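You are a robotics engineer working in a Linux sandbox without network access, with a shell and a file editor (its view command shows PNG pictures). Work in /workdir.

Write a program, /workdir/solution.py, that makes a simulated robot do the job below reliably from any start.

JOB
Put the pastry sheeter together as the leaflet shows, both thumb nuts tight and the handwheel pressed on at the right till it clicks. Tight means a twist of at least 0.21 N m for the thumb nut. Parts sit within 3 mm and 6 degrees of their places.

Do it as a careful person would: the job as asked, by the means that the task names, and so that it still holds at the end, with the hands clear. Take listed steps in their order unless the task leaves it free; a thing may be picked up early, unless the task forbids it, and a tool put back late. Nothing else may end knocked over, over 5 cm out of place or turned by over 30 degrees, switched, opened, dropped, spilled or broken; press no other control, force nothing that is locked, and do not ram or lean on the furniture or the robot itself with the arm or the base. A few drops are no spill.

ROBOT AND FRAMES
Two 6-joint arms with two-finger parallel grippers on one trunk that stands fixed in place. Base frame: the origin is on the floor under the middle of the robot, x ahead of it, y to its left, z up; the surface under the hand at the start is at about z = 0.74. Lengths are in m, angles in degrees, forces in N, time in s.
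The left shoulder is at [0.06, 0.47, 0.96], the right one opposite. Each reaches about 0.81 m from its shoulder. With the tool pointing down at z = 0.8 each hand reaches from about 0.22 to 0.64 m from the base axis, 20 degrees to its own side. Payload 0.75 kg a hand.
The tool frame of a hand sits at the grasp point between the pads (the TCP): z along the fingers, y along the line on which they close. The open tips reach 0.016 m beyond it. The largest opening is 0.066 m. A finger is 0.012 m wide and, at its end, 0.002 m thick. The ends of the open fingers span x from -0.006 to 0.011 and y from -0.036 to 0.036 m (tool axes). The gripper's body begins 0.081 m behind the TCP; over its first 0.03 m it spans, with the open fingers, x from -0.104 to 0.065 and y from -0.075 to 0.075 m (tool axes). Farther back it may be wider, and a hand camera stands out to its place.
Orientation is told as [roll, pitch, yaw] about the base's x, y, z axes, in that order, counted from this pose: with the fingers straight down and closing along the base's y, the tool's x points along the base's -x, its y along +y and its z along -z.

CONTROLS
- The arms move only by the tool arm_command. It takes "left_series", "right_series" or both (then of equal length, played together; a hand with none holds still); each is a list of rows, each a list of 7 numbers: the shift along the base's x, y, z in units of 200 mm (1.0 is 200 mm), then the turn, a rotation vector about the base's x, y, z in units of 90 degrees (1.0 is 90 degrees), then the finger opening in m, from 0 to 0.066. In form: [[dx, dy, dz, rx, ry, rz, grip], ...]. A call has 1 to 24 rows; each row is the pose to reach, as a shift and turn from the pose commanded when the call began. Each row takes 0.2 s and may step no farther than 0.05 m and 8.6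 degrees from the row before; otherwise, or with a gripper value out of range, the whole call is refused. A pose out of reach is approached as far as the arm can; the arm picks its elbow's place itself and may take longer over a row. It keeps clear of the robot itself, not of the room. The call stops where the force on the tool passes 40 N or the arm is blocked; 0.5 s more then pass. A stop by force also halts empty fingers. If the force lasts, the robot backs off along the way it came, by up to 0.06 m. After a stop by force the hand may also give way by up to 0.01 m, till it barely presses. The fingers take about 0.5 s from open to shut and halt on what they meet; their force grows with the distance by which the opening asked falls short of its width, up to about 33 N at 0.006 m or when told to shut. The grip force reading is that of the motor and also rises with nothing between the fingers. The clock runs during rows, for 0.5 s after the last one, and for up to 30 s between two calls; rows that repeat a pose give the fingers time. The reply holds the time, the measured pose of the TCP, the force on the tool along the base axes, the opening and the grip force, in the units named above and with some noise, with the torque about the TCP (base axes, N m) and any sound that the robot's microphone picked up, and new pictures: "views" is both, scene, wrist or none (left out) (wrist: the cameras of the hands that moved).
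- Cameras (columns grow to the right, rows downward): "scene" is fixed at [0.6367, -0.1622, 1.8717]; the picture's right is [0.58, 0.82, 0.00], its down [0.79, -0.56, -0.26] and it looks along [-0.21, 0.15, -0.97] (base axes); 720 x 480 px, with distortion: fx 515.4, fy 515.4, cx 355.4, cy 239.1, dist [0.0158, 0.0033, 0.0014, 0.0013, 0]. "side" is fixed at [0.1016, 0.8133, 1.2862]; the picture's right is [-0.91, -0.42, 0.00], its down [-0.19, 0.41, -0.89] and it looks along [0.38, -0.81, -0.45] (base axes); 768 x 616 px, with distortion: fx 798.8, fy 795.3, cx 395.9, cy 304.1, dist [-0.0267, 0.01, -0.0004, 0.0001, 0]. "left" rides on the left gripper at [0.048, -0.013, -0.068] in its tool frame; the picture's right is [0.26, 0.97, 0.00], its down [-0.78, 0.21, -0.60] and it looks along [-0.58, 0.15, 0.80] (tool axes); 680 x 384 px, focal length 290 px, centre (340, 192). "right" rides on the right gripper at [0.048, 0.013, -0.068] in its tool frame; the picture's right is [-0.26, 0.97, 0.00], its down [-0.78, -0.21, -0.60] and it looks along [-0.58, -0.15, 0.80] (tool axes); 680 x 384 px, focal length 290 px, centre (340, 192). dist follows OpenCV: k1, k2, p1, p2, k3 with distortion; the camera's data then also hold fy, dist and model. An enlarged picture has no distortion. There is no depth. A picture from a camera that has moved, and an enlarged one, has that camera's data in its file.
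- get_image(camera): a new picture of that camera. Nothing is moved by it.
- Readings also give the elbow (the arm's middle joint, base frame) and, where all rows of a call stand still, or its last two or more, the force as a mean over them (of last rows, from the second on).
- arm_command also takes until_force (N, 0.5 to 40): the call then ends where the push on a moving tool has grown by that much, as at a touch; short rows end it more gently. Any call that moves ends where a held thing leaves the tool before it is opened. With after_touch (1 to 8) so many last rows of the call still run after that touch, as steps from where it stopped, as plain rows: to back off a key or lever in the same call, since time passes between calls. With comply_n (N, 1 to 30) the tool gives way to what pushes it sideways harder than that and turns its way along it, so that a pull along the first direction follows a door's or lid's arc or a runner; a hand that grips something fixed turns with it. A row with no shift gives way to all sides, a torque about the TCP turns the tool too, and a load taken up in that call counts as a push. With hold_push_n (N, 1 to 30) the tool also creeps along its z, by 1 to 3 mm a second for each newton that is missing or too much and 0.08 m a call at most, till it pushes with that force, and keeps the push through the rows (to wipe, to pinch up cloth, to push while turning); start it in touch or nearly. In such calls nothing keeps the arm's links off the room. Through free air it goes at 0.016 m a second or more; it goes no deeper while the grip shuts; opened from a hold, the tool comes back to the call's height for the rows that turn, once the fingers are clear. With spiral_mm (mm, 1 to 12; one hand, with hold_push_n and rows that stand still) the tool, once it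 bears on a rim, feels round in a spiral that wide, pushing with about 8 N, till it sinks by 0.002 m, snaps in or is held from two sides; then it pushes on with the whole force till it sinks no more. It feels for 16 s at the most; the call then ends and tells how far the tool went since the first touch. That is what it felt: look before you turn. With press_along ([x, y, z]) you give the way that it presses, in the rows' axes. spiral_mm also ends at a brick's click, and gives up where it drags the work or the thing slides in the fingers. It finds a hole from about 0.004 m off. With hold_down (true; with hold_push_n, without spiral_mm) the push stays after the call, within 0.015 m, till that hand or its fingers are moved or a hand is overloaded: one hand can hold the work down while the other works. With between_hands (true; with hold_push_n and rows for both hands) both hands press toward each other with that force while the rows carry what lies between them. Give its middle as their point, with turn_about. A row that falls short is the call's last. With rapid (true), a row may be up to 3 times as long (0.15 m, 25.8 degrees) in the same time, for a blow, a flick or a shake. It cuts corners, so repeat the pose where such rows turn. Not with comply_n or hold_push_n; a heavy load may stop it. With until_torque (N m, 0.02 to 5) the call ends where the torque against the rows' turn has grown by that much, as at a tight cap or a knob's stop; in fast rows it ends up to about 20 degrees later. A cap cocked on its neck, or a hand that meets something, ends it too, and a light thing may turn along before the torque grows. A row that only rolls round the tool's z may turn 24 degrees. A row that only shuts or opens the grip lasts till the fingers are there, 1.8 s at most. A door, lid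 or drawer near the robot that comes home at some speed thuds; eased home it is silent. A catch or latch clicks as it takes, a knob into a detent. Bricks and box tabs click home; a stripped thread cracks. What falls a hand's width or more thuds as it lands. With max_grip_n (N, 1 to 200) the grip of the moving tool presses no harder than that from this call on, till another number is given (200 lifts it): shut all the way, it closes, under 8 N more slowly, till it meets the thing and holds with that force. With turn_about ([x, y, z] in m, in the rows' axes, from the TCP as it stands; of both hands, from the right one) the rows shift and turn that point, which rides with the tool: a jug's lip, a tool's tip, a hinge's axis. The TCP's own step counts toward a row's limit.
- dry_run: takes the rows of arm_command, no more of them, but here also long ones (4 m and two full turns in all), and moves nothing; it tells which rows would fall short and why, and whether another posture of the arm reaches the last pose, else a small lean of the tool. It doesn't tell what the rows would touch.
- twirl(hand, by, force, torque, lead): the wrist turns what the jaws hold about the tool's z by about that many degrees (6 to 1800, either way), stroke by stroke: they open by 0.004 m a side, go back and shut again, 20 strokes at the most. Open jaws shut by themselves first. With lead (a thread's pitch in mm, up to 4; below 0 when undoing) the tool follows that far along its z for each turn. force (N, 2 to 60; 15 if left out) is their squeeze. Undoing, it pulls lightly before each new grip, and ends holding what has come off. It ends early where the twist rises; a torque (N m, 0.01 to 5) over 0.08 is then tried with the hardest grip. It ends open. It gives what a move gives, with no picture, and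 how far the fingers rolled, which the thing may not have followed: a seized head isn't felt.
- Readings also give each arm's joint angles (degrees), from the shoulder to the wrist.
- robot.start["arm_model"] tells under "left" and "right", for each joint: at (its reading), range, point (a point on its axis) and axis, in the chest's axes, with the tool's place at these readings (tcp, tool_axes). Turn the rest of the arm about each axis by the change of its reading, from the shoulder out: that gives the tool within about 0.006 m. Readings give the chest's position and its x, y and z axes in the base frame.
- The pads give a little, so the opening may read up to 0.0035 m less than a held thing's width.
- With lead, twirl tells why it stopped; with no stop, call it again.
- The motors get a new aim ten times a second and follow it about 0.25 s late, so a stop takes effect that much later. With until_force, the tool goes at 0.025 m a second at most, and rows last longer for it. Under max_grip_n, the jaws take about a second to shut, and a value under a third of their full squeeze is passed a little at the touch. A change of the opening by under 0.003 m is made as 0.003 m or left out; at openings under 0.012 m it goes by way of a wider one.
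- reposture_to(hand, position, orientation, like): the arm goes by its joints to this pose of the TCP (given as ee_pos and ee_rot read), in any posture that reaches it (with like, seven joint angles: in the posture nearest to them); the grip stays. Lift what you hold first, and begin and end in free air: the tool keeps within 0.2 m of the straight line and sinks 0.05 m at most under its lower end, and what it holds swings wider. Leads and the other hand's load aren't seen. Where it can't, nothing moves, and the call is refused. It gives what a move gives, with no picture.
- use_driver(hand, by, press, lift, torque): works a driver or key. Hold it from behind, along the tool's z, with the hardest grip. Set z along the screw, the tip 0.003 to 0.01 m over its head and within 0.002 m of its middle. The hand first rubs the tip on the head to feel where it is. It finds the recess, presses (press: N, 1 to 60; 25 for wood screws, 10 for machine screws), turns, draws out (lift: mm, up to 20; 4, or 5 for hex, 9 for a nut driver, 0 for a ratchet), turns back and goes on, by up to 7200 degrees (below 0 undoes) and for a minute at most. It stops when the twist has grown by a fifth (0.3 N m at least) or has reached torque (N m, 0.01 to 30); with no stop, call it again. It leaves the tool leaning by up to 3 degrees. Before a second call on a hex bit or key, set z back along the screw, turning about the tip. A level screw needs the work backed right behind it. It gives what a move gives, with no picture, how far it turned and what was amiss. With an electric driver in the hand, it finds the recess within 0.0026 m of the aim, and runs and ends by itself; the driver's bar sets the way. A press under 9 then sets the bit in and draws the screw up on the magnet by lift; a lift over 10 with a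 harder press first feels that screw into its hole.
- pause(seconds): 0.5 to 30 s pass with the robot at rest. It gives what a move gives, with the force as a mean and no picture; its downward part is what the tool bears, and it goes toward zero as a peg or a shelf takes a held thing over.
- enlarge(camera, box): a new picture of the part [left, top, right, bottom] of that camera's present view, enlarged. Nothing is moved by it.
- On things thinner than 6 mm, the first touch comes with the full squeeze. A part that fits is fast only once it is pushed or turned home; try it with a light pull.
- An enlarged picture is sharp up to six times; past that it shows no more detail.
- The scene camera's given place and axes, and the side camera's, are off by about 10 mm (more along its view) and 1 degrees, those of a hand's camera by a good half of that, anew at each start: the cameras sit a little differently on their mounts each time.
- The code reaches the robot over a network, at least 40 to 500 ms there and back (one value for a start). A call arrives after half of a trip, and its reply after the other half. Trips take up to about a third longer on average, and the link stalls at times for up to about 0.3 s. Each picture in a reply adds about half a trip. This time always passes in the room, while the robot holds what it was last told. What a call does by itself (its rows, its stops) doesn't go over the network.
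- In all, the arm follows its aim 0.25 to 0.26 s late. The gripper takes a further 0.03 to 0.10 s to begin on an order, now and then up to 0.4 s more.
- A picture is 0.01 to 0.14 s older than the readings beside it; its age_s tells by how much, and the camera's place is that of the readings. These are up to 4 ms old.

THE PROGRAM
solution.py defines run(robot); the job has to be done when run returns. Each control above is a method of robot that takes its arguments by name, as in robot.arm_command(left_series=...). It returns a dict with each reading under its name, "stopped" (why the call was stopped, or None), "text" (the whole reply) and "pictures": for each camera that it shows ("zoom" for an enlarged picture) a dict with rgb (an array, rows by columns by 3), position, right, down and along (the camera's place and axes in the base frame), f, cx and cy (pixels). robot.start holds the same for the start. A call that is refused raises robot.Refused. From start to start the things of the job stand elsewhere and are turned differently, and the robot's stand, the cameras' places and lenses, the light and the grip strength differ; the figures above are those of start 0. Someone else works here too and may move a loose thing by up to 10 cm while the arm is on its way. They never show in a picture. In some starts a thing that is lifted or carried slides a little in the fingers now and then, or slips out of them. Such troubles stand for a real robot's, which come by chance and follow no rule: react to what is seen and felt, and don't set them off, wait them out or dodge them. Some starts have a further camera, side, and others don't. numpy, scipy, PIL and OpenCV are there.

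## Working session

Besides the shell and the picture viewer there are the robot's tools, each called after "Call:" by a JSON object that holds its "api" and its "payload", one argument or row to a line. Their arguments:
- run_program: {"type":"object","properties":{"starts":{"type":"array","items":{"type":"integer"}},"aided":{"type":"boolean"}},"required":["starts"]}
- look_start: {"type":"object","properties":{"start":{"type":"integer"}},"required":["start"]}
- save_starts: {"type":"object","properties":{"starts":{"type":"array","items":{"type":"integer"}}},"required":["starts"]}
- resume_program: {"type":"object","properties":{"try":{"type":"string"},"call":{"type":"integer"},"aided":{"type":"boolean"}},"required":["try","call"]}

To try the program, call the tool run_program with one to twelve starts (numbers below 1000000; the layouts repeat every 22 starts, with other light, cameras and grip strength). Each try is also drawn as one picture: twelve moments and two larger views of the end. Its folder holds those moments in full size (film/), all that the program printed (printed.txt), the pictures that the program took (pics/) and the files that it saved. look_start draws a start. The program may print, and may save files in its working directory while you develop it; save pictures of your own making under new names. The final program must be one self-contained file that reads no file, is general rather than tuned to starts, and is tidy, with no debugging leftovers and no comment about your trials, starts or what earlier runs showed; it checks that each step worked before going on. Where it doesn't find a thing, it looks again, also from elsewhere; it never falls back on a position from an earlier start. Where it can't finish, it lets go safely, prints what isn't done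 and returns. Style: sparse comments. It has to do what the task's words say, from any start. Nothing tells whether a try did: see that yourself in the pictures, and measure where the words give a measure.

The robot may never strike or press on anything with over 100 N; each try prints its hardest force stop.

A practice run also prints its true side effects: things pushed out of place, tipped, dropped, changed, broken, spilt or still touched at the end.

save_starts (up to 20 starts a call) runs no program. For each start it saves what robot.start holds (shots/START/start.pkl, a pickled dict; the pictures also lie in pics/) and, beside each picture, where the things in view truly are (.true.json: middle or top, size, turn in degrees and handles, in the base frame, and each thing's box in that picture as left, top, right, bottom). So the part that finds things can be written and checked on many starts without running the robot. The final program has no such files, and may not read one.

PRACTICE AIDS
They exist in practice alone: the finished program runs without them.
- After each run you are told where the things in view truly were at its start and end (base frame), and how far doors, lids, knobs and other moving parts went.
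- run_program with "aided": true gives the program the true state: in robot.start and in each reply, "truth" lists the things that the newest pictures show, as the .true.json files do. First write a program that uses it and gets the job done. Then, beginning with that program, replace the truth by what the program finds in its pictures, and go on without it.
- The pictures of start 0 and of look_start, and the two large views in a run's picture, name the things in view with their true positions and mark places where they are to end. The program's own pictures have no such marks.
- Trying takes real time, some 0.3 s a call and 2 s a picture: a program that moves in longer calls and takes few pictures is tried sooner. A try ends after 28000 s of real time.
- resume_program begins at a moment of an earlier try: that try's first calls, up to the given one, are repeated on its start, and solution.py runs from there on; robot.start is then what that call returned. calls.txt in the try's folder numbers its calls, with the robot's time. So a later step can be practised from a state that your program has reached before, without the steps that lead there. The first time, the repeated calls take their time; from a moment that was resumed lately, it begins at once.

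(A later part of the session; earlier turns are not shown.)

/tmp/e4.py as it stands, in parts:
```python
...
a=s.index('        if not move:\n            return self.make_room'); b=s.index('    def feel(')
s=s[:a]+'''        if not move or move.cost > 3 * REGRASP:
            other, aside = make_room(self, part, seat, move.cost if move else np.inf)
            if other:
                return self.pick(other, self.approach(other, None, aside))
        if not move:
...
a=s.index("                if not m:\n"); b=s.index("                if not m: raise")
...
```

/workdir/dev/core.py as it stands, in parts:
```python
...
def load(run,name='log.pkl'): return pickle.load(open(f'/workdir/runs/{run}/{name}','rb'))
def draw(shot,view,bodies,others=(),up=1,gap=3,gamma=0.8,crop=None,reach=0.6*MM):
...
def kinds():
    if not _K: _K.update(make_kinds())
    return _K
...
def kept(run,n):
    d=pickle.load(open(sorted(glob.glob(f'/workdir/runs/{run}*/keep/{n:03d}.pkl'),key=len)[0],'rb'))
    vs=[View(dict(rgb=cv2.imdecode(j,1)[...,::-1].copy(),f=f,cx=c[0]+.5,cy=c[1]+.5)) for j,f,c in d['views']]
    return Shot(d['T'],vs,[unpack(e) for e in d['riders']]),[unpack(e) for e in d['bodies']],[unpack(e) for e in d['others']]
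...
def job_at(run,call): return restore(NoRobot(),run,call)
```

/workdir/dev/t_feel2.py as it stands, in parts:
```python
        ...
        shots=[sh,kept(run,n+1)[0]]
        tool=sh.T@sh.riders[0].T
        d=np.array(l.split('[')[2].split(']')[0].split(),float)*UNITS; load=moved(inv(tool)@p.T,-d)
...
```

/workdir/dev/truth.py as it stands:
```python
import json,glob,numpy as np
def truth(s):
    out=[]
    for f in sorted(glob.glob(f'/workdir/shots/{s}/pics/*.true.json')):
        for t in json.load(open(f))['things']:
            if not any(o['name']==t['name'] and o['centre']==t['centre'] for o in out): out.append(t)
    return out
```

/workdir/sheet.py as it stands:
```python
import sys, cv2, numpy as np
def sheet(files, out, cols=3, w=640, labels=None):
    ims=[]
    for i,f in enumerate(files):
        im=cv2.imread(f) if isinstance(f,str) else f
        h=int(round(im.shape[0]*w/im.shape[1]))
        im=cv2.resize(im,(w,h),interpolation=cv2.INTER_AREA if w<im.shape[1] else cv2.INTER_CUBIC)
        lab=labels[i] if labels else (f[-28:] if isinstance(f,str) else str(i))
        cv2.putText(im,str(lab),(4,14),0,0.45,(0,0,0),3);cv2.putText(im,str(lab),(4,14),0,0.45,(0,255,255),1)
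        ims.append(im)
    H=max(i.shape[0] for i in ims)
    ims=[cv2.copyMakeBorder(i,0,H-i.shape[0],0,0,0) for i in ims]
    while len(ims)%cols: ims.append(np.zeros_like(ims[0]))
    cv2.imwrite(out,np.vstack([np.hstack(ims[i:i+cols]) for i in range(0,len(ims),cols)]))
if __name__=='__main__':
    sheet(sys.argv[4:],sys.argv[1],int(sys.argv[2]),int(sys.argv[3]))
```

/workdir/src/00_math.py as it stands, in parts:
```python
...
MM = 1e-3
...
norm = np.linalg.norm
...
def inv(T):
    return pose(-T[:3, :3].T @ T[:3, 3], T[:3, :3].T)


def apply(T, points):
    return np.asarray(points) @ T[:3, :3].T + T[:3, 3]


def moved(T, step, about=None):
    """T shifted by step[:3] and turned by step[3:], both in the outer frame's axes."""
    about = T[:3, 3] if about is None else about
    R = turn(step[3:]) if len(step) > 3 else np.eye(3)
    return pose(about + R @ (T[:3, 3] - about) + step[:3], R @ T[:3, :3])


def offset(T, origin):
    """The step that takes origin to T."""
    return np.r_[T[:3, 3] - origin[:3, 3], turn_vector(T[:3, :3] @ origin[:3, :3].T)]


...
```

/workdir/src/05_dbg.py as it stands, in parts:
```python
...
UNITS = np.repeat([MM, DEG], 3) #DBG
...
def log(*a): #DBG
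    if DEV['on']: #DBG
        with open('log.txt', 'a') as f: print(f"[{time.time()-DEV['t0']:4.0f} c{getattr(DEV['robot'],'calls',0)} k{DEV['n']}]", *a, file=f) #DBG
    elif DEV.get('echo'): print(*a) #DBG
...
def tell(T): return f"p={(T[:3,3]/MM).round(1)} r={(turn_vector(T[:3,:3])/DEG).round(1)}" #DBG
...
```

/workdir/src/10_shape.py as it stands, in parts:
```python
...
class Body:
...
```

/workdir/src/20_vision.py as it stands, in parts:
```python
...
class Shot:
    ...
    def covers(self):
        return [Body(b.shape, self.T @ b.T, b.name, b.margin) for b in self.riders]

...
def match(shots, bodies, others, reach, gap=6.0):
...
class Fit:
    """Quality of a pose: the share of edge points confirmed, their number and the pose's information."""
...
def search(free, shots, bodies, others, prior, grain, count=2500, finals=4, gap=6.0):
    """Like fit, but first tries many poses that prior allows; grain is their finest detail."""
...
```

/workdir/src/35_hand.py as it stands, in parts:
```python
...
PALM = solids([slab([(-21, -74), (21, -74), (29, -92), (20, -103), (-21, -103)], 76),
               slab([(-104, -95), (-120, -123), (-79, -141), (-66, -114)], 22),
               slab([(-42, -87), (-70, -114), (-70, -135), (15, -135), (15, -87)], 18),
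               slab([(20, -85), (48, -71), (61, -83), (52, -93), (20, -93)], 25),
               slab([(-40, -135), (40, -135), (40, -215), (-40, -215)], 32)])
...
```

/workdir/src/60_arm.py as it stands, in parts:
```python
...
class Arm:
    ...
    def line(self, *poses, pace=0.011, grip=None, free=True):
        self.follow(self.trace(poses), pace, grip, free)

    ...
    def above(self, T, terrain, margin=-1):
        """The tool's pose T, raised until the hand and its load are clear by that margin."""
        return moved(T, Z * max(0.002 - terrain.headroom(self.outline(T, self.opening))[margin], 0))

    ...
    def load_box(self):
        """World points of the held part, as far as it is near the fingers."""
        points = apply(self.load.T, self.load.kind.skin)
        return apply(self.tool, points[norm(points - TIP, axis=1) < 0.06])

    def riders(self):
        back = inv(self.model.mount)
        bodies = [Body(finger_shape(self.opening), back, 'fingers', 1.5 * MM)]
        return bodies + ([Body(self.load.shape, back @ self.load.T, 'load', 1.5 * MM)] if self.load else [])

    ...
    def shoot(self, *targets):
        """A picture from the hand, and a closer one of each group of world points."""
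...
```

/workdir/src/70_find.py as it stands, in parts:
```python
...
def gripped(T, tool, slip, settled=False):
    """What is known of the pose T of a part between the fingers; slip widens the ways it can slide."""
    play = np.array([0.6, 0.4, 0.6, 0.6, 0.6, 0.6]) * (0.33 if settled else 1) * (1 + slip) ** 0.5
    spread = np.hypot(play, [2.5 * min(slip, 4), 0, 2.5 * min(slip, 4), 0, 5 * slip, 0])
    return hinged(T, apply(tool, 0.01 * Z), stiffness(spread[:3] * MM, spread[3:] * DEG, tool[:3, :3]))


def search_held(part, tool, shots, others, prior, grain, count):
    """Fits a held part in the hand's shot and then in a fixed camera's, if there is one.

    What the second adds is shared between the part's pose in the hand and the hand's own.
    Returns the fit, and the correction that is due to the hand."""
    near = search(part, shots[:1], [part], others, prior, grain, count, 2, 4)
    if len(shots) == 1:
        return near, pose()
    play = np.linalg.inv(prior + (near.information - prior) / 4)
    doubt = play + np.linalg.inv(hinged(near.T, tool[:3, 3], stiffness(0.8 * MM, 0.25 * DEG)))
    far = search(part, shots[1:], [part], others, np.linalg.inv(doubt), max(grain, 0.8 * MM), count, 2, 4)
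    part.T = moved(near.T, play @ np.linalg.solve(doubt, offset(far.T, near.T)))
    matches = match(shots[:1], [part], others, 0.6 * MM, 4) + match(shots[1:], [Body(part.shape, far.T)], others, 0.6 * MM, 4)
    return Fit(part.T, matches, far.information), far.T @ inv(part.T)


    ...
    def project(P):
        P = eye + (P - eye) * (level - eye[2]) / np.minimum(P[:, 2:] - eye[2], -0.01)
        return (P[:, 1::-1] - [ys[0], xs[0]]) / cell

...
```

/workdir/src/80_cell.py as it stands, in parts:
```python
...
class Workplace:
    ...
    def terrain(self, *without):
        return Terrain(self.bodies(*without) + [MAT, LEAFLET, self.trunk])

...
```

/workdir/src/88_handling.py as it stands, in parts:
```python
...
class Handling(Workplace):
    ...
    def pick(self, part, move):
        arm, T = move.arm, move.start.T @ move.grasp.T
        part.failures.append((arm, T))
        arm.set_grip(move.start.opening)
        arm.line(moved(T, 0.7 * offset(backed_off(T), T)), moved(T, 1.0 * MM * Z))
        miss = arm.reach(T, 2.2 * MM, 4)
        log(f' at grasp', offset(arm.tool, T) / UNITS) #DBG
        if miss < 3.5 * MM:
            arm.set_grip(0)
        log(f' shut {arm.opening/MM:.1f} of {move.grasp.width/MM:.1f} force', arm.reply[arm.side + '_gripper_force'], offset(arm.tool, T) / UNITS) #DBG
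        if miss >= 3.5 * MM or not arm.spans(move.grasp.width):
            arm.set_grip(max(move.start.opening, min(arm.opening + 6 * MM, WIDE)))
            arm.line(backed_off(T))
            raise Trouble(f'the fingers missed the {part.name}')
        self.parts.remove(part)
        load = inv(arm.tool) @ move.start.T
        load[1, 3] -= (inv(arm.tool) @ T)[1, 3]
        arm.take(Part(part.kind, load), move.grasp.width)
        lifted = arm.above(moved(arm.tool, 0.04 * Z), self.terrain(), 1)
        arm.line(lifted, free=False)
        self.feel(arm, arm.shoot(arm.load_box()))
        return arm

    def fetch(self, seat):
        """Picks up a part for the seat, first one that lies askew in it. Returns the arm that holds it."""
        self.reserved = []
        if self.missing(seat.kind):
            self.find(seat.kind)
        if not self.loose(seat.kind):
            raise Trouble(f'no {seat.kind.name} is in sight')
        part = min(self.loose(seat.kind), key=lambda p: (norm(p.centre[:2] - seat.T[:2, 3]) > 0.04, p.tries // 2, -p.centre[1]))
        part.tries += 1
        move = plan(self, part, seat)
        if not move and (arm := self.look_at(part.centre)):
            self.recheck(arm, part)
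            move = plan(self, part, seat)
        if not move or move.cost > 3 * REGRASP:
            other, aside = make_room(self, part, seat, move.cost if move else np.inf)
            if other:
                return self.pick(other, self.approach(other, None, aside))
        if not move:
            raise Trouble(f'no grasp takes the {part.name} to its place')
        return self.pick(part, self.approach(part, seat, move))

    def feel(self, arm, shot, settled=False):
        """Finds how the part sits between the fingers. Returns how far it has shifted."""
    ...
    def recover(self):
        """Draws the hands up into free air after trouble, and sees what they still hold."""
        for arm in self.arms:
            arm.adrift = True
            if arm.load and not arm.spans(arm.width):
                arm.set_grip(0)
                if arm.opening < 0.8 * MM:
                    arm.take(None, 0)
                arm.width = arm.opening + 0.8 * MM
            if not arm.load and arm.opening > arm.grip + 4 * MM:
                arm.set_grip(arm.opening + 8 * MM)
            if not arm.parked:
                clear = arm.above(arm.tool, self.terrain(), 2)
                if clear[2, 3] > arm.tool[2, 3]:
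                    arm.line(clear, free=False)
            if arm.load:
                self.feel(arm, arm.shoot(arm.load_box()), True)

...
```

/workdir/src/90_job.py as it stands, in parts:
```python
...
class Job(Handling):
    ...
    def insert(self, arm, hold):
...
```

View /workdir/v/a.png

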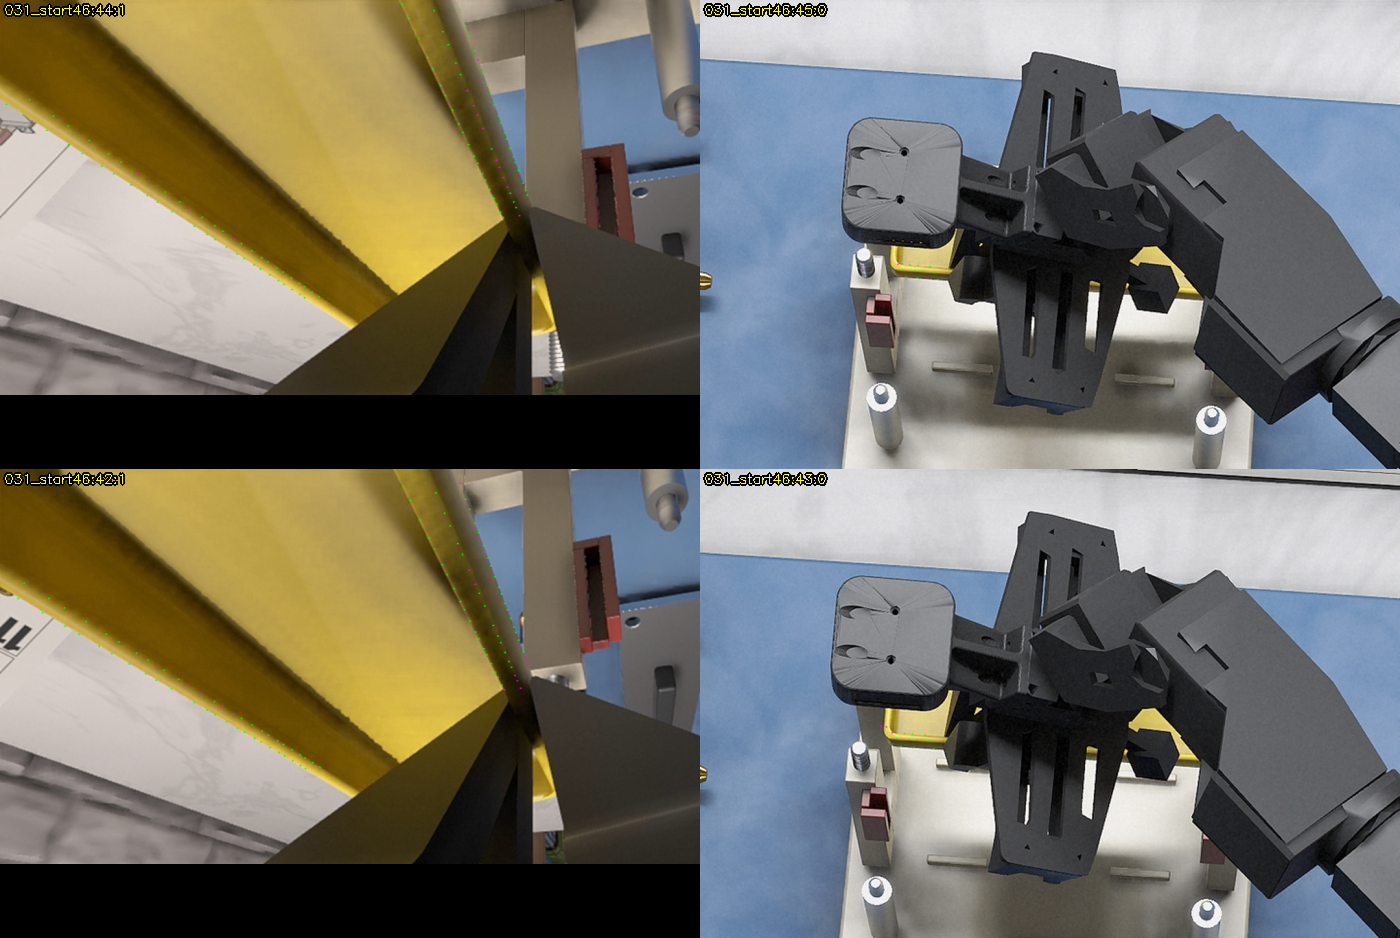

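```bash
cd /workdir/dev; cat > t1.py <<'E'
from core import *
ims=[]
for run,n in (('031_start46',45),('031_start40',117)):
    sh,(p,),o=kept(run,n); v=sh.views[0]
    for b in sh.riders: b.margin={'palm':2.5*MM,'fingers':2*MM}.get(b.name,b.margin)
    im=draw(sh,v,[p],o)
    for b in sh.covers():
        for c in b.shape.corners:
            cv2.polylines(im,[cv2.convexHull(v.project(apply(inv(sh.T)@b.T,c)).round().astype(np.int32))],True,(0,0,255),1)
    ims.append(im)
cv2.imwrite('/workdir/v/a.png',np.hstack(ims))
E
python3 t1.py
```

```text
(no output)
```

View /workdir/v/a.png

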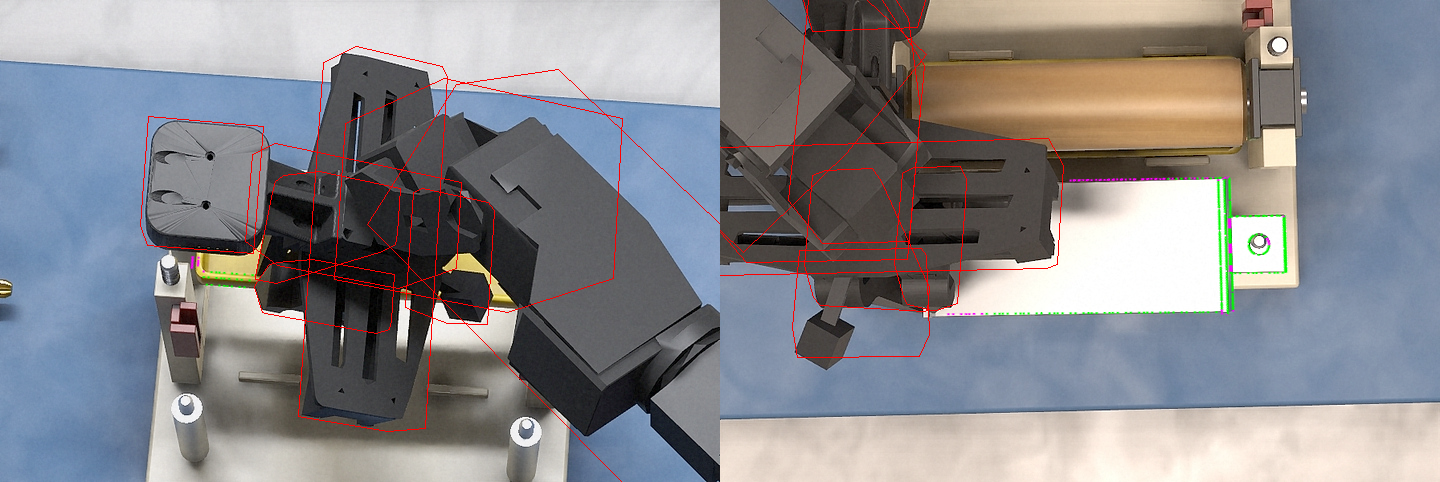

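```bash
cd /workdir; python3 - <<'E'
import sys; sys.path.insert(0,'/workdir/dev'); from ed import sub
sub('60',"'fingers', 3 * MM), Body(PALM, self.tool, 'palm', 7 * MM)","'fingers', 2 * MM), Body(PALM, self.tool, 'palm', 2 * MM)")
E
cd dev; sed -i "s#^        tool=sh.T@sh.riders\[0\].T#        for b in shots[1].riders: b.margin={'palm':2*MM,'fingers':2*MM}.get(b.name,b.margin)\n&#" t_feel2.py; python3 t_feel2.py 'pan' 031_start46; python3 t_feel2.py . 031_start45 031_start59 031_start53 | grep -v "new .... @0\.[0-9] [^S]*$"; cat plan_base.txt | wc -l
```

```text
46 42 flour n185 old 0.75 @0.2 new 0.79 @0.3 -0@1.3 -1@1.5  sway [-0.2 -1.4 -0.2]
46 44 flour n185 old 0.76 @4.3 new 0.79 @4.3 +18@3.6 +17@3.6 SLIP sway [-0.2 -0.2 -0.1]
46 47 flour n173 old 0.76 @0.1 new 0.77 @0.1 +2@1.3 +6@1.5  sway [ 0.  -1.2 -0.1]
46 49 flour n172 old 0.75 @0.9 new 0.75 @0.9 +3@0.7 +6@2.6  sway [0.2 0.  0.1]
46 51 flour n166 old 0.73 @0.5 new 0.75 @0.5 +3@2.0 +3@2.4  sway [0.3 0.6 0.2]
45 40 flour n238 old 0.81 @0.2 new 0.86 @2.3 +14@2.3 +13@2.5 SLIP sway [-0.1 -0.2 -0. ]
45 43 flour n235 old 0.80 @3.0 new 0.84 @2.8 +14@2.7 +15@3.0 SLIP sway [ 0.5 -0.3  0.1]
45 109 woode n514 old 0.81 @1.0 new 0.78 @1.1 -14@0.8 -11@0.8  sway [-0.2 -0.4 -0.7]
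53 69 steel n520 old 0.63 @7.8 new 0.74 @7.3 +55@5.2 +54@5.2 SLIP sway [-1.   0.2 -0.1]
53 161 dough n978 old 0.78 @0.2 new 0.80 @2.1 +27@2.0 +29@2.0 SLIP sway [ 0.5  0.5 -1.2]
53 184 bridg n612 old 0.65 @8.3 new 0.74 @8.2 +195@7.7 +195@7.7 SLIP sway [-0.5  0.5 -0.6]
4
```

```bash
cd /workdir; python3 - <<'E'
import sys; sys.path.insert(0,'/workdir/dev'); from ed import sub
sub('70','''    play = np.linalg.inv(prior + (near.information - prior) / 4)
''','''    lengthwise = np.r_[near.T[:3, 1], 0, 0, 0] * 1.8 * MM
    play = np.linalg.inv(np.linalg.inv(prior) + np.outer(lengthwise, lengthwise))
    play = np.linalg.inv(play + (near.information - prior) / 4)
''')
E
cd dev; python3 t_feel2.py 'pan' 031_start46 031_start45; python3 t_feel2.py . 031_start40 031_start61 031_start65 | grep -v "new .... @0\.[0-9] [^S]*$"; cat plan_base.txt | wc -l
```

```text
46 42 flour n187 old 0.75 @0.2 new 0.79 @1.4 -1@0.2 -2@0.3  sway [-0.2 -0.3 -0.1]
46 44 flour n182 old 0.76 @4.3 new 0.79 @4.3 +19@3.5 +18@3.4 SLIP sway [-0.2 -0.1 -0.1]
46 47 flour n172 old 0.76 @0.1 new 0.79 @1.2 -2@0.2 +3@0.5  sway [ 0.  -0.2 -0. ]
46 49 flour n172 old 0.75 @0.9 new 0.75 @0.9 +1@2.5 +5@2.6  sway [0.2 0.  0.1]
46 51 flour n163 old 0.73 @0.5 new 0.75 @1.6 +2@0.8 +3@1.2  sway [ 0.3 -0.3  0.1]
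45 38 flour n229 old 0.82 @0.5 new 0.86 @1.7 +3@0.5 +4@0.5  sway [-0.  -0.3 -0. ]
45 40 flour n239 old 0.81 @0.2 new 0.85 @2.1 +1@0.4 +1@0.5  sway [-0.1 -0.4 -0. ]
45 43 flour n233 old 0.80 @3.0 new 0.84 @2.5 +1@0.3 +2@0.5  sway [ 0.5 -0.5  0.1]
45 45 flour n242 old 0.79 @0.1 new 0.82 @0.4 +1@0.1 -4@0.3  sway [0.1 0.1 0. ]
40 116 dough n523 old 0.69 @11.0 new 0.80 @3.9 +14@0.3 +44@3.8 SLIP sway [ 1.2 -0.2 -0.2]
40 118 dough n474 old 0.71 @0.3 new 0.79 @12.8 +5@3.3 +74@12.7 SLIP sway [ 1.2 -1.1 -0.4]
40 124 dough n524 old 0.76 @6.3 new 0.79 @2.3 +28@2.3 +24@1.5 SLIP sway [ 1.1 -0.7 -0.3]
40 126 dough n433 old 0.69 @5.8 new 0.81 @6.1 +5@1.1 +45@6.0 SLIP sway [ 1.  -0.6 -0.4]
61 162 bridg n420 old 0.75 @1.0 new 0.74 @1.1 +1@0.4 -3@0.5  sway [-0.  -0.4 -0.2]
65 137 dough n930 old 0.77 @1.4 new 0.77 @1.4 +12@0.3 +15@0.3  sway [ 0.5 -0.4 -1.6]
6
```

```bash
cd /workdir/dev; cat > t1.py <<'E'
from core import *
import re
run='031_start40'
for l in open(f'/workdir/runs/{run}/log.txt'):
    if ' feel ' not in l: continue
    n=int(re.search(r' k(\d+)\]',l).group(1))+1
    if n not in (116,124,126): continue
    sh,(p,),o=kept(run,n); shots=[sh,kept(run,n+1)[0]]
    for b in shots[1].riders: b.margin={'palm':2*MM,'fingers':2*MM}.get(b.name,b.margin)
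    tool=sh.T@sh.riders[0].T
    d=np.array(l.split('[')[2].split(']')[0].split(),float)*UNITS; load=moved(inv(tool)@p.T,-d); start=tool@load
    print(n,tell(load))
    for slip,grain,count in ((0, 0.55, 300), (1, 0.7, 600), (4, 1.4, 1800)):
        p.T=start; f,c=search_held(p,tool,shots,o,gripped(start,tool,slip,True),grain*MM,count)
        a=Fit(f.T,match(shots[:1],[Body(p.shape,f.T)],o,.6*MM,4),None); b=Fit(f.T,match(shots[1:],[Body(p.shape,c@f.T)],o,.6*MM,4),None)
        print('  ',slip,f'near {a.evidence:.0f}/{a.count} far {b.evidence:.0f}/{b.count}',offset(f.T,start)/UNITS,offset(c@f.T,start)/UNITS)
E
python3 t1.py
```

```text
116 p=[-22.8 -64.6  23.7] r=[177.   -0.5  31.9]
   0 near 78/163 far 105/360 [-0.53 -0.17 -0.09 -0.05  0.12 -0.08] [ 0.78 -0.81 -0.24  0.06  0.14 -0.28]
   1 near 78/159 far 120/366 [-0.64 -0.12 -0.13  0.04  0.65 -0.03] [ 0.73 -0.72 -0.33  0.16  0.66 -0.22]
   4 near 81/161 far 146/391 [-0.77  0.06 -2.69  0.71  1.13  0.06] [ 0.67 -0.06 -2.73  0.89  1.13 -0.09]
124 p=[-22.8 -64.8  23.6] r=[177.    0.1  31.3]
   0 near 75/160 far 109/364 [-0.27 -0.37  0.1   0.13 -0.06  0.23] [ 0.84 -1.16 -0.08  0.21 -0.04  0.11]
   1 near 78/161 far 134/362 [-0.45 -0.16 -1.94  0.27  0.44  0.36] [ 0.81 -0.75 -1.88  0.53  0.45  0.23]
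   4 near 75/154 far 133/364 [-0.33 -0.14  0.77  0.65  0.11  0.29] [ 0.84 -0.69  0.67  0.85  0.13  0.16]
126 p=[-21.1 -64.7  18.4] r=[-176.2   -0.7  -35.8]
   0 near 37/74 far 131/359 [-0.29  0.24 -0.    0.01  0.02 -0.02] [ 0.64  1.51 -0.28  0.03  0.04 -0.11]
   1 near 33/75 far 139/383 [-0.55  1.17 -0.57  0.03  1.63  0.3 ] [ 0.31  1.55 -0.83  0.06  1.65  0.24]
   4 near 79/151 far 133/351 [ 0.01  2.39 -5.34  0.18 -0.83 -0.2 ] [ 1.01  1.85 -5.63  0.24 -0.84 -0.25]
```

```bash
cd /workdir; cat > dev/e1.py <<'E'
import sys; sys.path.insert(0,'/workdir/dev'); from ed import sub
sub('70',"[Body(part.shape, far.T)], others, 0.6 * MM, 4)","[Body(part.shape, far.T)], others, 0.6 * MM, 8)")
sub('88','''        lifted = arm.above(moved(arm.tool, 0.04 * Z), self.terrain(), 1)
        arm.line(lifted, free=False)
        self.feel(arm, arm.shoot(arm.load_box()))
        return arm
''','''        self.lift(arm, 0.04, 1)
        self.feel(arm, arm.shoot(arm.load_box()))

    def lift(self, arm, rise, margin):
        """Raises the hand until it is clear by that margin, after drawing a wheel off the shaft."""
        stops, shaft = [arm.tool], self.seats[-1]
        if arm.load and norm(offset(arm.tool @ arm.load.T, shaft.T)[:3]) < 0.025 and arm.load.kind is shaft.kind:
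            stops.append(moved(arm.tool, -0.025 * shaft.way))
        stops.append(arm.above(moved(stops[-1], rise * Z), self.terrain(), margin))
        if norm(offset(stops[-1], arm.tool)) > 0.5 * MM:
            arm.line(*stops[1:], free=False)
''')
sub('88','''                clear = arm.above(arm.tool, self.terrain(), 2)
                if clear[2, 3] > arm.tool[2, 3]:
                    arm.line(clear, free=False)
''','''                self.lift(arm, 0, 2)
''')
sub('88','''"""Picks up a part for the seat, first one that lies askew in it. Returns the arm that holds it."""''','''"""Picks up a part for the seat, first one that lies askew in it."""''')
E
python3 dev/e1.py; grep -n "left the tool\|leaves\|slipped\|  ! " runs/0{28,30,31}_*/log.txt | grep -v "snap\|click" | cut -c1-230
```

```text
runs/028_start25/log.txt:107:[ 493 c179 k59]    ! arm_command stopped in row 5 (left hand): the arm was blocked; the commanded pose is now the measured one []
runs/028_start25/log.txt:113:[ 499 c181 k60]    ! arm_command stopped in row 5 (left hand): the arm was blocked; the commanded pose is now the measured one []
runs/028_start25/log.txt:119:[ 504 c183 k61]    ! arm_command stopped in row 5 (left hand): the arm was blocked; the commanded pose is now the measured one []
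runs/028_start25/log.txt:125:[ 510 c185 k62]    ! arm_command stopped in row 5 (left hand): the arm was blocked; the commanded pose is now the measured one []
runs/028_start25/log.txt:131:[ 516 c187 k63]    ! arm_command stopped in row 5 (left hand): the arm was blocked; the commanded pose is now the measured one []
runs/028_start25/log.txt:134:[ 519 c188 k63]    ! arm_command stopped in row 7 (left hand): the force on the tool passed its limit at 40 N (the readings are from after the stop); the commanded pose is now the measured one []
runs/028_start25/log.txt:136:[ 524 c190 k64]    ! arm_command stopped in row 9 (left hand): the force on the tool passed its limit at 43 N (the readings are from after the stop); the commanded pose is now the measured one []
runs/028_start38/log.txt:256:[ 880 c362 k118]    ! arm_command stopped in row 11 (right hand): the held thing left the tool; the commanded pose is now the measured one []
runs/028_start38/log.txt:257:[ 880 c362 k118] TROUBLE the right arm was stopped: stopped in row 11 (right hand): the held thing left the tool; the commanded pose is now the measured one
runs/028_start43/log.txt:120:[ 433 c178 k64]    ! arm_command stopped in row 8 (right hand): the held thing left the tool; the commanded pose is now the measured one []
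runs/028_start43/log.txt:121:[ 433 c178 k64] TROUBLE the right arm was stopped: stopped in row 8 (right hand): the held thing left the tool; the commanded pose is now the measured one
runs/028_start43/log.txt:152:[ 533 c219 k76]    ! arm_command stopped in row 5 (left hand): the arm was blocked; the commanded pose is now the measured one []
runs/028_start43/log.txt:158:[ 544 c222 k77]    ! arm_command stopped in row 5 (left hand): the arm was blocked; the commanded pose is now the measured one []
runs/028_start43/log.txt:164:[ 553 c224 k78]    ! arm_command stopped in row 6 (left hand): the arm was blocked; the commanded pose is now the measured one []
runs/028_start43/log.txt:170:[ 562 c226 k79]    ! arm_command stopped in row 6 (left hand): the arm was blocked; the commanded pose is now the measured one []
runs/028_start43/log.txt:176:[ 570 c228 k80]    ! arm_command stopped in row 6 (left hand): the force on the tool passed its limit at 40 N (the readings are from after the stop); the commanded pose is now the measured one []
runs/028_start43/log.txt:179:[ 573 c229 k80]    ! arm_command stopped in row 9 (left hand): the force on the tool passed its limit at 40 N (the readings are from after the stop); the commanded pose is now the measured one []
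runs/028_start43/log.txt:181:[ 577 c231 k81]    ! arm_command stopped in row 9 (left hand): the force on the tool passed its limit at 45 N (the readings are from after the stop); the commanded pose is now the measured one []
runs/028_start43/log.txt:183:[ 581 c233 k82]    ! arm_command stopped in row 8 (left hand): the force on the tool passed its limit at 40 N (the readings are from after the stop); the commanded pose is now the measured one []
runs/028_start43/log.txt:185:[ 585 c235 k83]    ! arm_command stopped in row 8 (left hand): the force on the tool passed its limit at 40 N (the readings are from after the stop); the commanded pose is now the measured one []
runs/030_start52/log.txt:373:[1250 c575 k192]    ! arm_command stopped in row 12 (right hand): the held thing left the tool; the commanded pose is now the measured one ['heard: thud']
runs/030_start52/log.txt:374:[1250 c575 k192] TROUBLE the right arm was stopped: stopped in row 12 (right hand): the held thing left the tool; the commanded pose is now the measured one
runs/030_start52/log.txt:483:[2157 c763 k225]    ! arm_command stopped in row 17 (right hand): the held thing left the tool; the commanded pose is now the measured one []
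runs/030_start52/log.txt:484:[2157 c763 k225] TROUBLE the right arm was stopped: stopped in row 17 (right hand): the held thing left the tool; the commanded pose is now the measured one
runs/031_start36/log.txt:150:[ 788 c268 k81]    ! arm_command stopped in row 16 (left hand): the arm was blocked; the commanded pose is now the measured one []
runs/031_start36/log.txt:156:[ 799 c270 k82]    ! arm_command stopped in row 24 (left hand): the arm was blocked; the commanded pose is now the measured one []
runs/031_start36/log.txt:162:[ 810 c272 k83]    ! arm_command stopped in row 24 (left hand): the arm was blocked; the commanded pose is now the measured one []
runs/031_start36/log.txt:168:[ 820 c274 k84]    ! arm_command stopped in row 24 (left hand): the arm was blocked; the commanded pose is now the measured one []
runs/031_start36/log.txt:174:[ 831 c276 k85]    ! arm_command stopped in row 24 (left hand): the arm was blocked; the commanded pose is now the measured one []
runs/031_start36/log.txt:178:[ 844 c278 k85]    ! arm_command stopped in row 8 (left hand): the arm was blocked; the commanded pose is now the measured one []
runs/031_start36/log.txt:181:[ 857 c280 k86]    ! arm_command stopped in row 24 (left hand): the arm was blocked; the commanded pose is now the measured one []
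runs/031_start36/log.txt:184:[ 870 c283 k87]    ! arm_command stopped in row 10 (left hand): the arm was blocked; the commanded pose is now the measured one []
runs/031_start36/log.txt:187:[ 880 c285 k88]    ! arm_command stopped in row 24 (left hand): the arm was blocked; the commanded pose is now the measured one []
runs/031_start45/log.txt:105:[ 645 c177 k61]    ! arm_command stopped in row 6 (left hand): the force on the tool passed its limit at 52 N (the readings are from after the stop); the commanded pose is now the measured one []
runs/031_start45/log.txt:111:[ 678 c182 k62]    ! arm_command stopped in row 8 (left hand): the held thing left the tool; the commanded pose is now the measured one []
runs/031_start45/log.txt:112:[ 678 c182 k62] TROUBLE the left arm was stopped: stopped in row 8 (left hand): the held thing left the tool; the commanded pose is now the measured one
runs/031_start45/log.txt:406:[2603 c684 k187]    ! arm_command stopped in row 7 (right hand): the held thing left the tool; the commanded pose is now the measured one []
runs/031_start45/log.txt:407:[2603 c684 k187] TROUBLE the right arm was stopped: stopped in row 7 (right hand): the held thing left the tool; the commanded pose is now the measured one
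runs/031_start47/log.txt:84:[ 501 c143 k54]    ! arm_command stopped in row 20 (left hand): the held thing left the tool; the commanded pose is now the measured one []
runs/031_start47/log.txt:85:[ 501 c143 k54] TROUBLE the left arm was stopped: stopped in row 20 (left hand): the held thing left the tool; the commanded pose is now the measured one
runs/031_start47/log.txt:292:[1316 c455 k138]    ! arm_command stopped in row 17 (right hand): the held thing left the tool; the commanded pose is now the measured one []
runs/031_start47/log.txt:293:[1316 c455 k138] TROUBLE the right arm was stopped: stopped in row 17 (right hand): the held thing left the tool; the commanded pose is now the measured one
runs/031_start53/log.txt:252:[1120 c398 k122]    ! arm_command stopped in row 7 (right hand): the held thing left the tool; the commanded pose is now the measured one []
runs/031_start53/log.txt:253:[1120 c398 k122] TROUBLE the right arm was stopped: stopped in row 7 (right hand): the held thing left the tool; the commanded pose is now the measured one
runs/031_start59/log.txt:462:[3012 c795 k208]    ! arm_command stopped in row 8 (right hand): the held thing left the tool; the commanded pose is now the measured one []
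runs/031_start59/log.txt:463:[3012 c795 k208] TROUBLE the right arm was stopped: stopped in row 8 (right hand): the held thing left the tool; the commanded pose is now the measured one
runs/031_start61/log.txt:398:[3120 c707 k198]    ! arm_command stopped in row 5 (right hand): the force on the tool passed its limit at 40 N (the readings are from after the stop); the commanded pose is now the measured one []
runs/031_start61/log.txt:424:[3235 c740 k208]    ! arm_command stopped in row 9 (right hand): the arm was blocked; the commanded pose is now the measured one []
runs/031_start65/log.txt:430:[2809 c741 k201]    ! arm_command stopped in row 9 (right hand): the arm was blocked; the commanded pose is now the measured one []
runs/031_start65/log.txt:434:[2819 c742 k201]    ! arm_command stopped in row 7 (right hand): the force on the tool passed its limit at 40 N (the readings are from after the stop); the commanded pose is now the measured one []
runs/031_start65/log.txt:439:[2830 c743 k201]    ! arm_command stopped in row 5 (right hand): the force on the tool passed its limit at 40 N (the readings are from after the stop); the commanded pose is now the measured one []
runs/031_start65/log.txt:443:[2837 c744 k201]    ! arm_command stopped in row 5 (right hand): the held thing left the tool; the commanded pose is now the measured one []
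runs/031_start65/log.txt:444:[2837 c744 k201] TROUBLE the right arm was stopped: stopped in row 5 (right hand): the held thing left the tool; the commanded pose is now the measured one
```

```bash
cd /workdir/dev; cat t_drop.py | head -20; python3 t_drop.py 2>&1 | cut -c1-200
```

```text
from core import *
job=job_at('031_start47',443); arm=job.arms[1]
t=[t for t in loadall('/workdir/runs/031_start47/torques.pkl') if t['call']<=454][-1]; arm.q,arm.aim=t['q'],t['aim']; arm.fix=np.eye(4); arm.opening=0.0024
sh,b,o=kept('031_start47',138); part=job.loose(job.kinds['dough table'])[0]; job.parts.remove(part)
arm.take(Part(part.kind,inv(sh.T@inv(arm.model.mount))@b[0].T),0.0025)
move=plan(job,arm.load,job.seats[10],arm); f=Fitting(arm,move.end); ter=job.terrain()
def send(aims,grips):
    for k,a in enumerate(aims):
        T=arm.model.tool(a+arm.play(a)[0]); print(k+1,tell(T@arm.load.T),ter.headroom(arm.outline(T,0.003))/MM)
arm.send=send; arm._learn=lambda *a:0; arm.adrift=False
arm.hover(f.tool(0.026),ter)
t=[t for t in loadall('/workdir/runs/031_start47/torques.pkl') if t['call']>455][0]; print(t['call'],tell(arm.model.tool(t['q'])@arm.load.T))
1 p=[ 128.  -331.7   54.6] r=[ -0.2  -1.9 -41.4] [  8.15   4.1   -6.06 -23.83]
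2 p=[ 138.4 -330.5   96.6] r=[  1.9  -6.1 -41.3] [32.95 28.9  18.74  0.97]
3 p=[ 145.4 -329.7  139.5] r=[  4.  -10.3 -41.3] [66.31 62.26 52.1  34.33]
4 p=[ 143.9 -329.9  128. ] r=[  3.4  -9.2 -41.3] [55.86 51.8  41.64 23.88]
5 p=[ 143.9 -329.9  128. ] r=[  3.4  -9.2 -41.3] [55.86 51.8  41.64 23.88]
6 p=[ 146.4 -327.9  139.4] r=[  4.1 -10.2 -41.3] [63.74 59.69 49.53 31.77]
7 p=[ 138.7 -288.2  148. ] r=[  4.5  -9.9 -37.1] [99.26 95.2  85.04 67.28]
8 p=[ 127.8 -249.3  156.6] r=[  5.   -9.6 -33. ] [143.64 139.58 129.42 111.66]
9 p=[ 113.9 -211.5  165.3] r=[  5.4  -9.3 -28.9] [153.02 151.52 149.02 144.02]
10 p=[  97.  -174.9  174.2] r=[  5.8  -8.9 -24.8] [161.85 160.35 157.85 152.85]
11 p=[  77.2 -139.8  183.1] r=[  6.2  -8.6 -20.7] [106.46 104.96 100.9   88.73]
12 p=[  54.7 -106.5  192.1] r=[  6.6  -8.2 -16.5] [62.58 52.37 49.65 24.5 ]
13 p=[ 29.7 -75.1 201.2] r=[  6.9  -7.9 -12.4] [52.4  50.71 47.64 41.75]
14 p=[  2.2 -46.  210.4] r=[ 7.3 -7.5 -8.3] [52.04 50.54 47.51 41.9 ]
15 p=[-27.4 -19.2 219.6] r=[ 7.7 -7.1 -4.2] [80.25 78.75 76.25 69.37]
16 p=[-58.9   5.1 228.9] r=[ 8.  -6.7 -0. ] [138.8  137.02 116.16  91.82]
17 p=[-58.    3.1 214.7] r=[ 6.8 -5.9 -0.1] [126.34 124.84  86.62  79.21]
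18 p=[-58.    3.1 214.7] r=[ 6.8 -5.9 -0.1] [126.34 124.84  86.62  79.21]
19 p=[-58.    3.3 205.7] r=[ 6.1 -5.2 -0.1] [118.51 116.76  78.65  71.29]
20 p=[-59.5   2.3 163. ] r=[ 2.6 -2.2 -0. ] [81.21 79.71 77.02 31.09]
21 p=[-63.2  -1.2 120.6] r=[-1.   0.8  0. ] [ 41.27  39.72  37.16 -10.88]
22 p=[-63.2  -1.2 120.6] r=[-1.   0.8  0. ] [ 41.27  39.72  37.16 -10.88]
23 p=[-63.2  -1.2 120.6] r=[-1.   0.8  0. ] [ 41.27  39.72  37.16 -10.88]
456 p=[-54.    3.3 215. ] r=[ 7.1 -6.3 -0.3]
```

```bash
cd /workdir/dev; cat > t_drops.py <<'E'
from core import *
import re
K=kinds(); make_kinds=lambda: K
for f in sorted(sum((glob.glob(f'/workdir/runs/{r}_*/log.txt') for r in sys.argv[1:]),[])):
    L=open(f).read().split('\n'); run=f.split('/')[-2]
    for i,l in enumerate(L):
        if 'TROUBLE' in l and ('left the tool' in l or 'slipped out' in l):
            c=int(re.search(r' c(\d+) ',l).group(1)); job=job_at(run,c)
            arm=[a for a in job.arms if a.load]
            prev=[x for x in L[:i-1] if 'checkpoint' not in x][-1]
            print(run,c,arm and (arm[0].load.name,(apply(arm[0].tool@arm[0].load.T,arm[0].load.shape.centre)/MM).round()),'| after:',prev.split(']',1)[1][:70])
    print(run,'picks',sum(' shut ' in l for l in L),end='; ')
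E
python3 t_drops.py 028 030 031
```

```text
028_start23 picks 3; 028_start25 picks 5; 028_start26 picks 18; 028_start28 picks 18; 028_start30 picks 0; 028_start31 picks 3; 028_start33 picks 8; 028_start37 picks 5; 028_start38 362 ('dough table', array([  64., -182.,  147.])) | after:   plan back dough table: right g224 w24 cost 6.8 via 0 tilt [58] open 
028_start38 picks 14; 028_start43 178 ('lower bearing', array([-183.,  118.,   56.])) | after:   shut 20.3 of 20.7 force 33.1 [ 1.3  -0.72  0.5   0.02 -0.22  0.  ]
028_start43 picks 6; 030_start42 picks 23; 030_start52 575 ('thumb nut', array([ -56., -233.,  115.])) | after:   plan left thumb nut: right g102 w28 cost 1.1 via 0 [1.1] tilt [49] o
030_start52 763 ('thumb nut', array([  39., -224.,  120.])) | after:   plan right thumb nut: right g102 w28 cost 1.7 via 0 [1.7] tilt [51] 
030_start52 picks 23; 031_start36 picks 7; 031_start40 picks 13; 031_start45 182 ('lower bearing', array([-176., -133.,   55.])) | after:   plan right lower bearing: left g240 w34 cost 19.1 via 2 [0.6, 0.5, 0
031_start45 684 ('thumb nut', array([  -7., -400.,   50.])) | after:   shut 28.3 of 28.5 force 33.1 [-0.61 -0.56 -1.25 -0.57  0.14 -0.02]
031_start45 picks 26; 031_start46 picks 1; 031_start47 143 ('lower bearing', array([-176.,  193.,   47.])) | after:   plan right lower bearing: left g240 w21 cost 9.3 via 1 [0.2, 0.5, 1.
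031_start47 455 ('dough table', array([-55.,   2., 226.])) | after:   plan front dough table: right g204 w2 cost 0.3 via 0 [0.3] tilt [1] 
031_start47 picks 16; 031_start50 picks 18; 031_start53 398 ('dough table', array([   1., -297.,   47.])) | after:   shut 2.2 of 2.5 force 33.0 [-0.87  1.36  1.09  0.22  0.11  0.01]
031_start53 picks 23; 031_start59 795 ('handwheel', array([  -0., -131.,  107.])) | after:   shut 13.3 of 14.0 force 32.7 [ 0.61 -0.39  1.48  0.07 -0.04 -0.1 ]
031_start59 picks 21; 031_start61 picks 22; 031_start65 744 ('handwheel', array([  -1., -129.,  106.])) | after:  == handwheel
031_start65 picks 22; 
```

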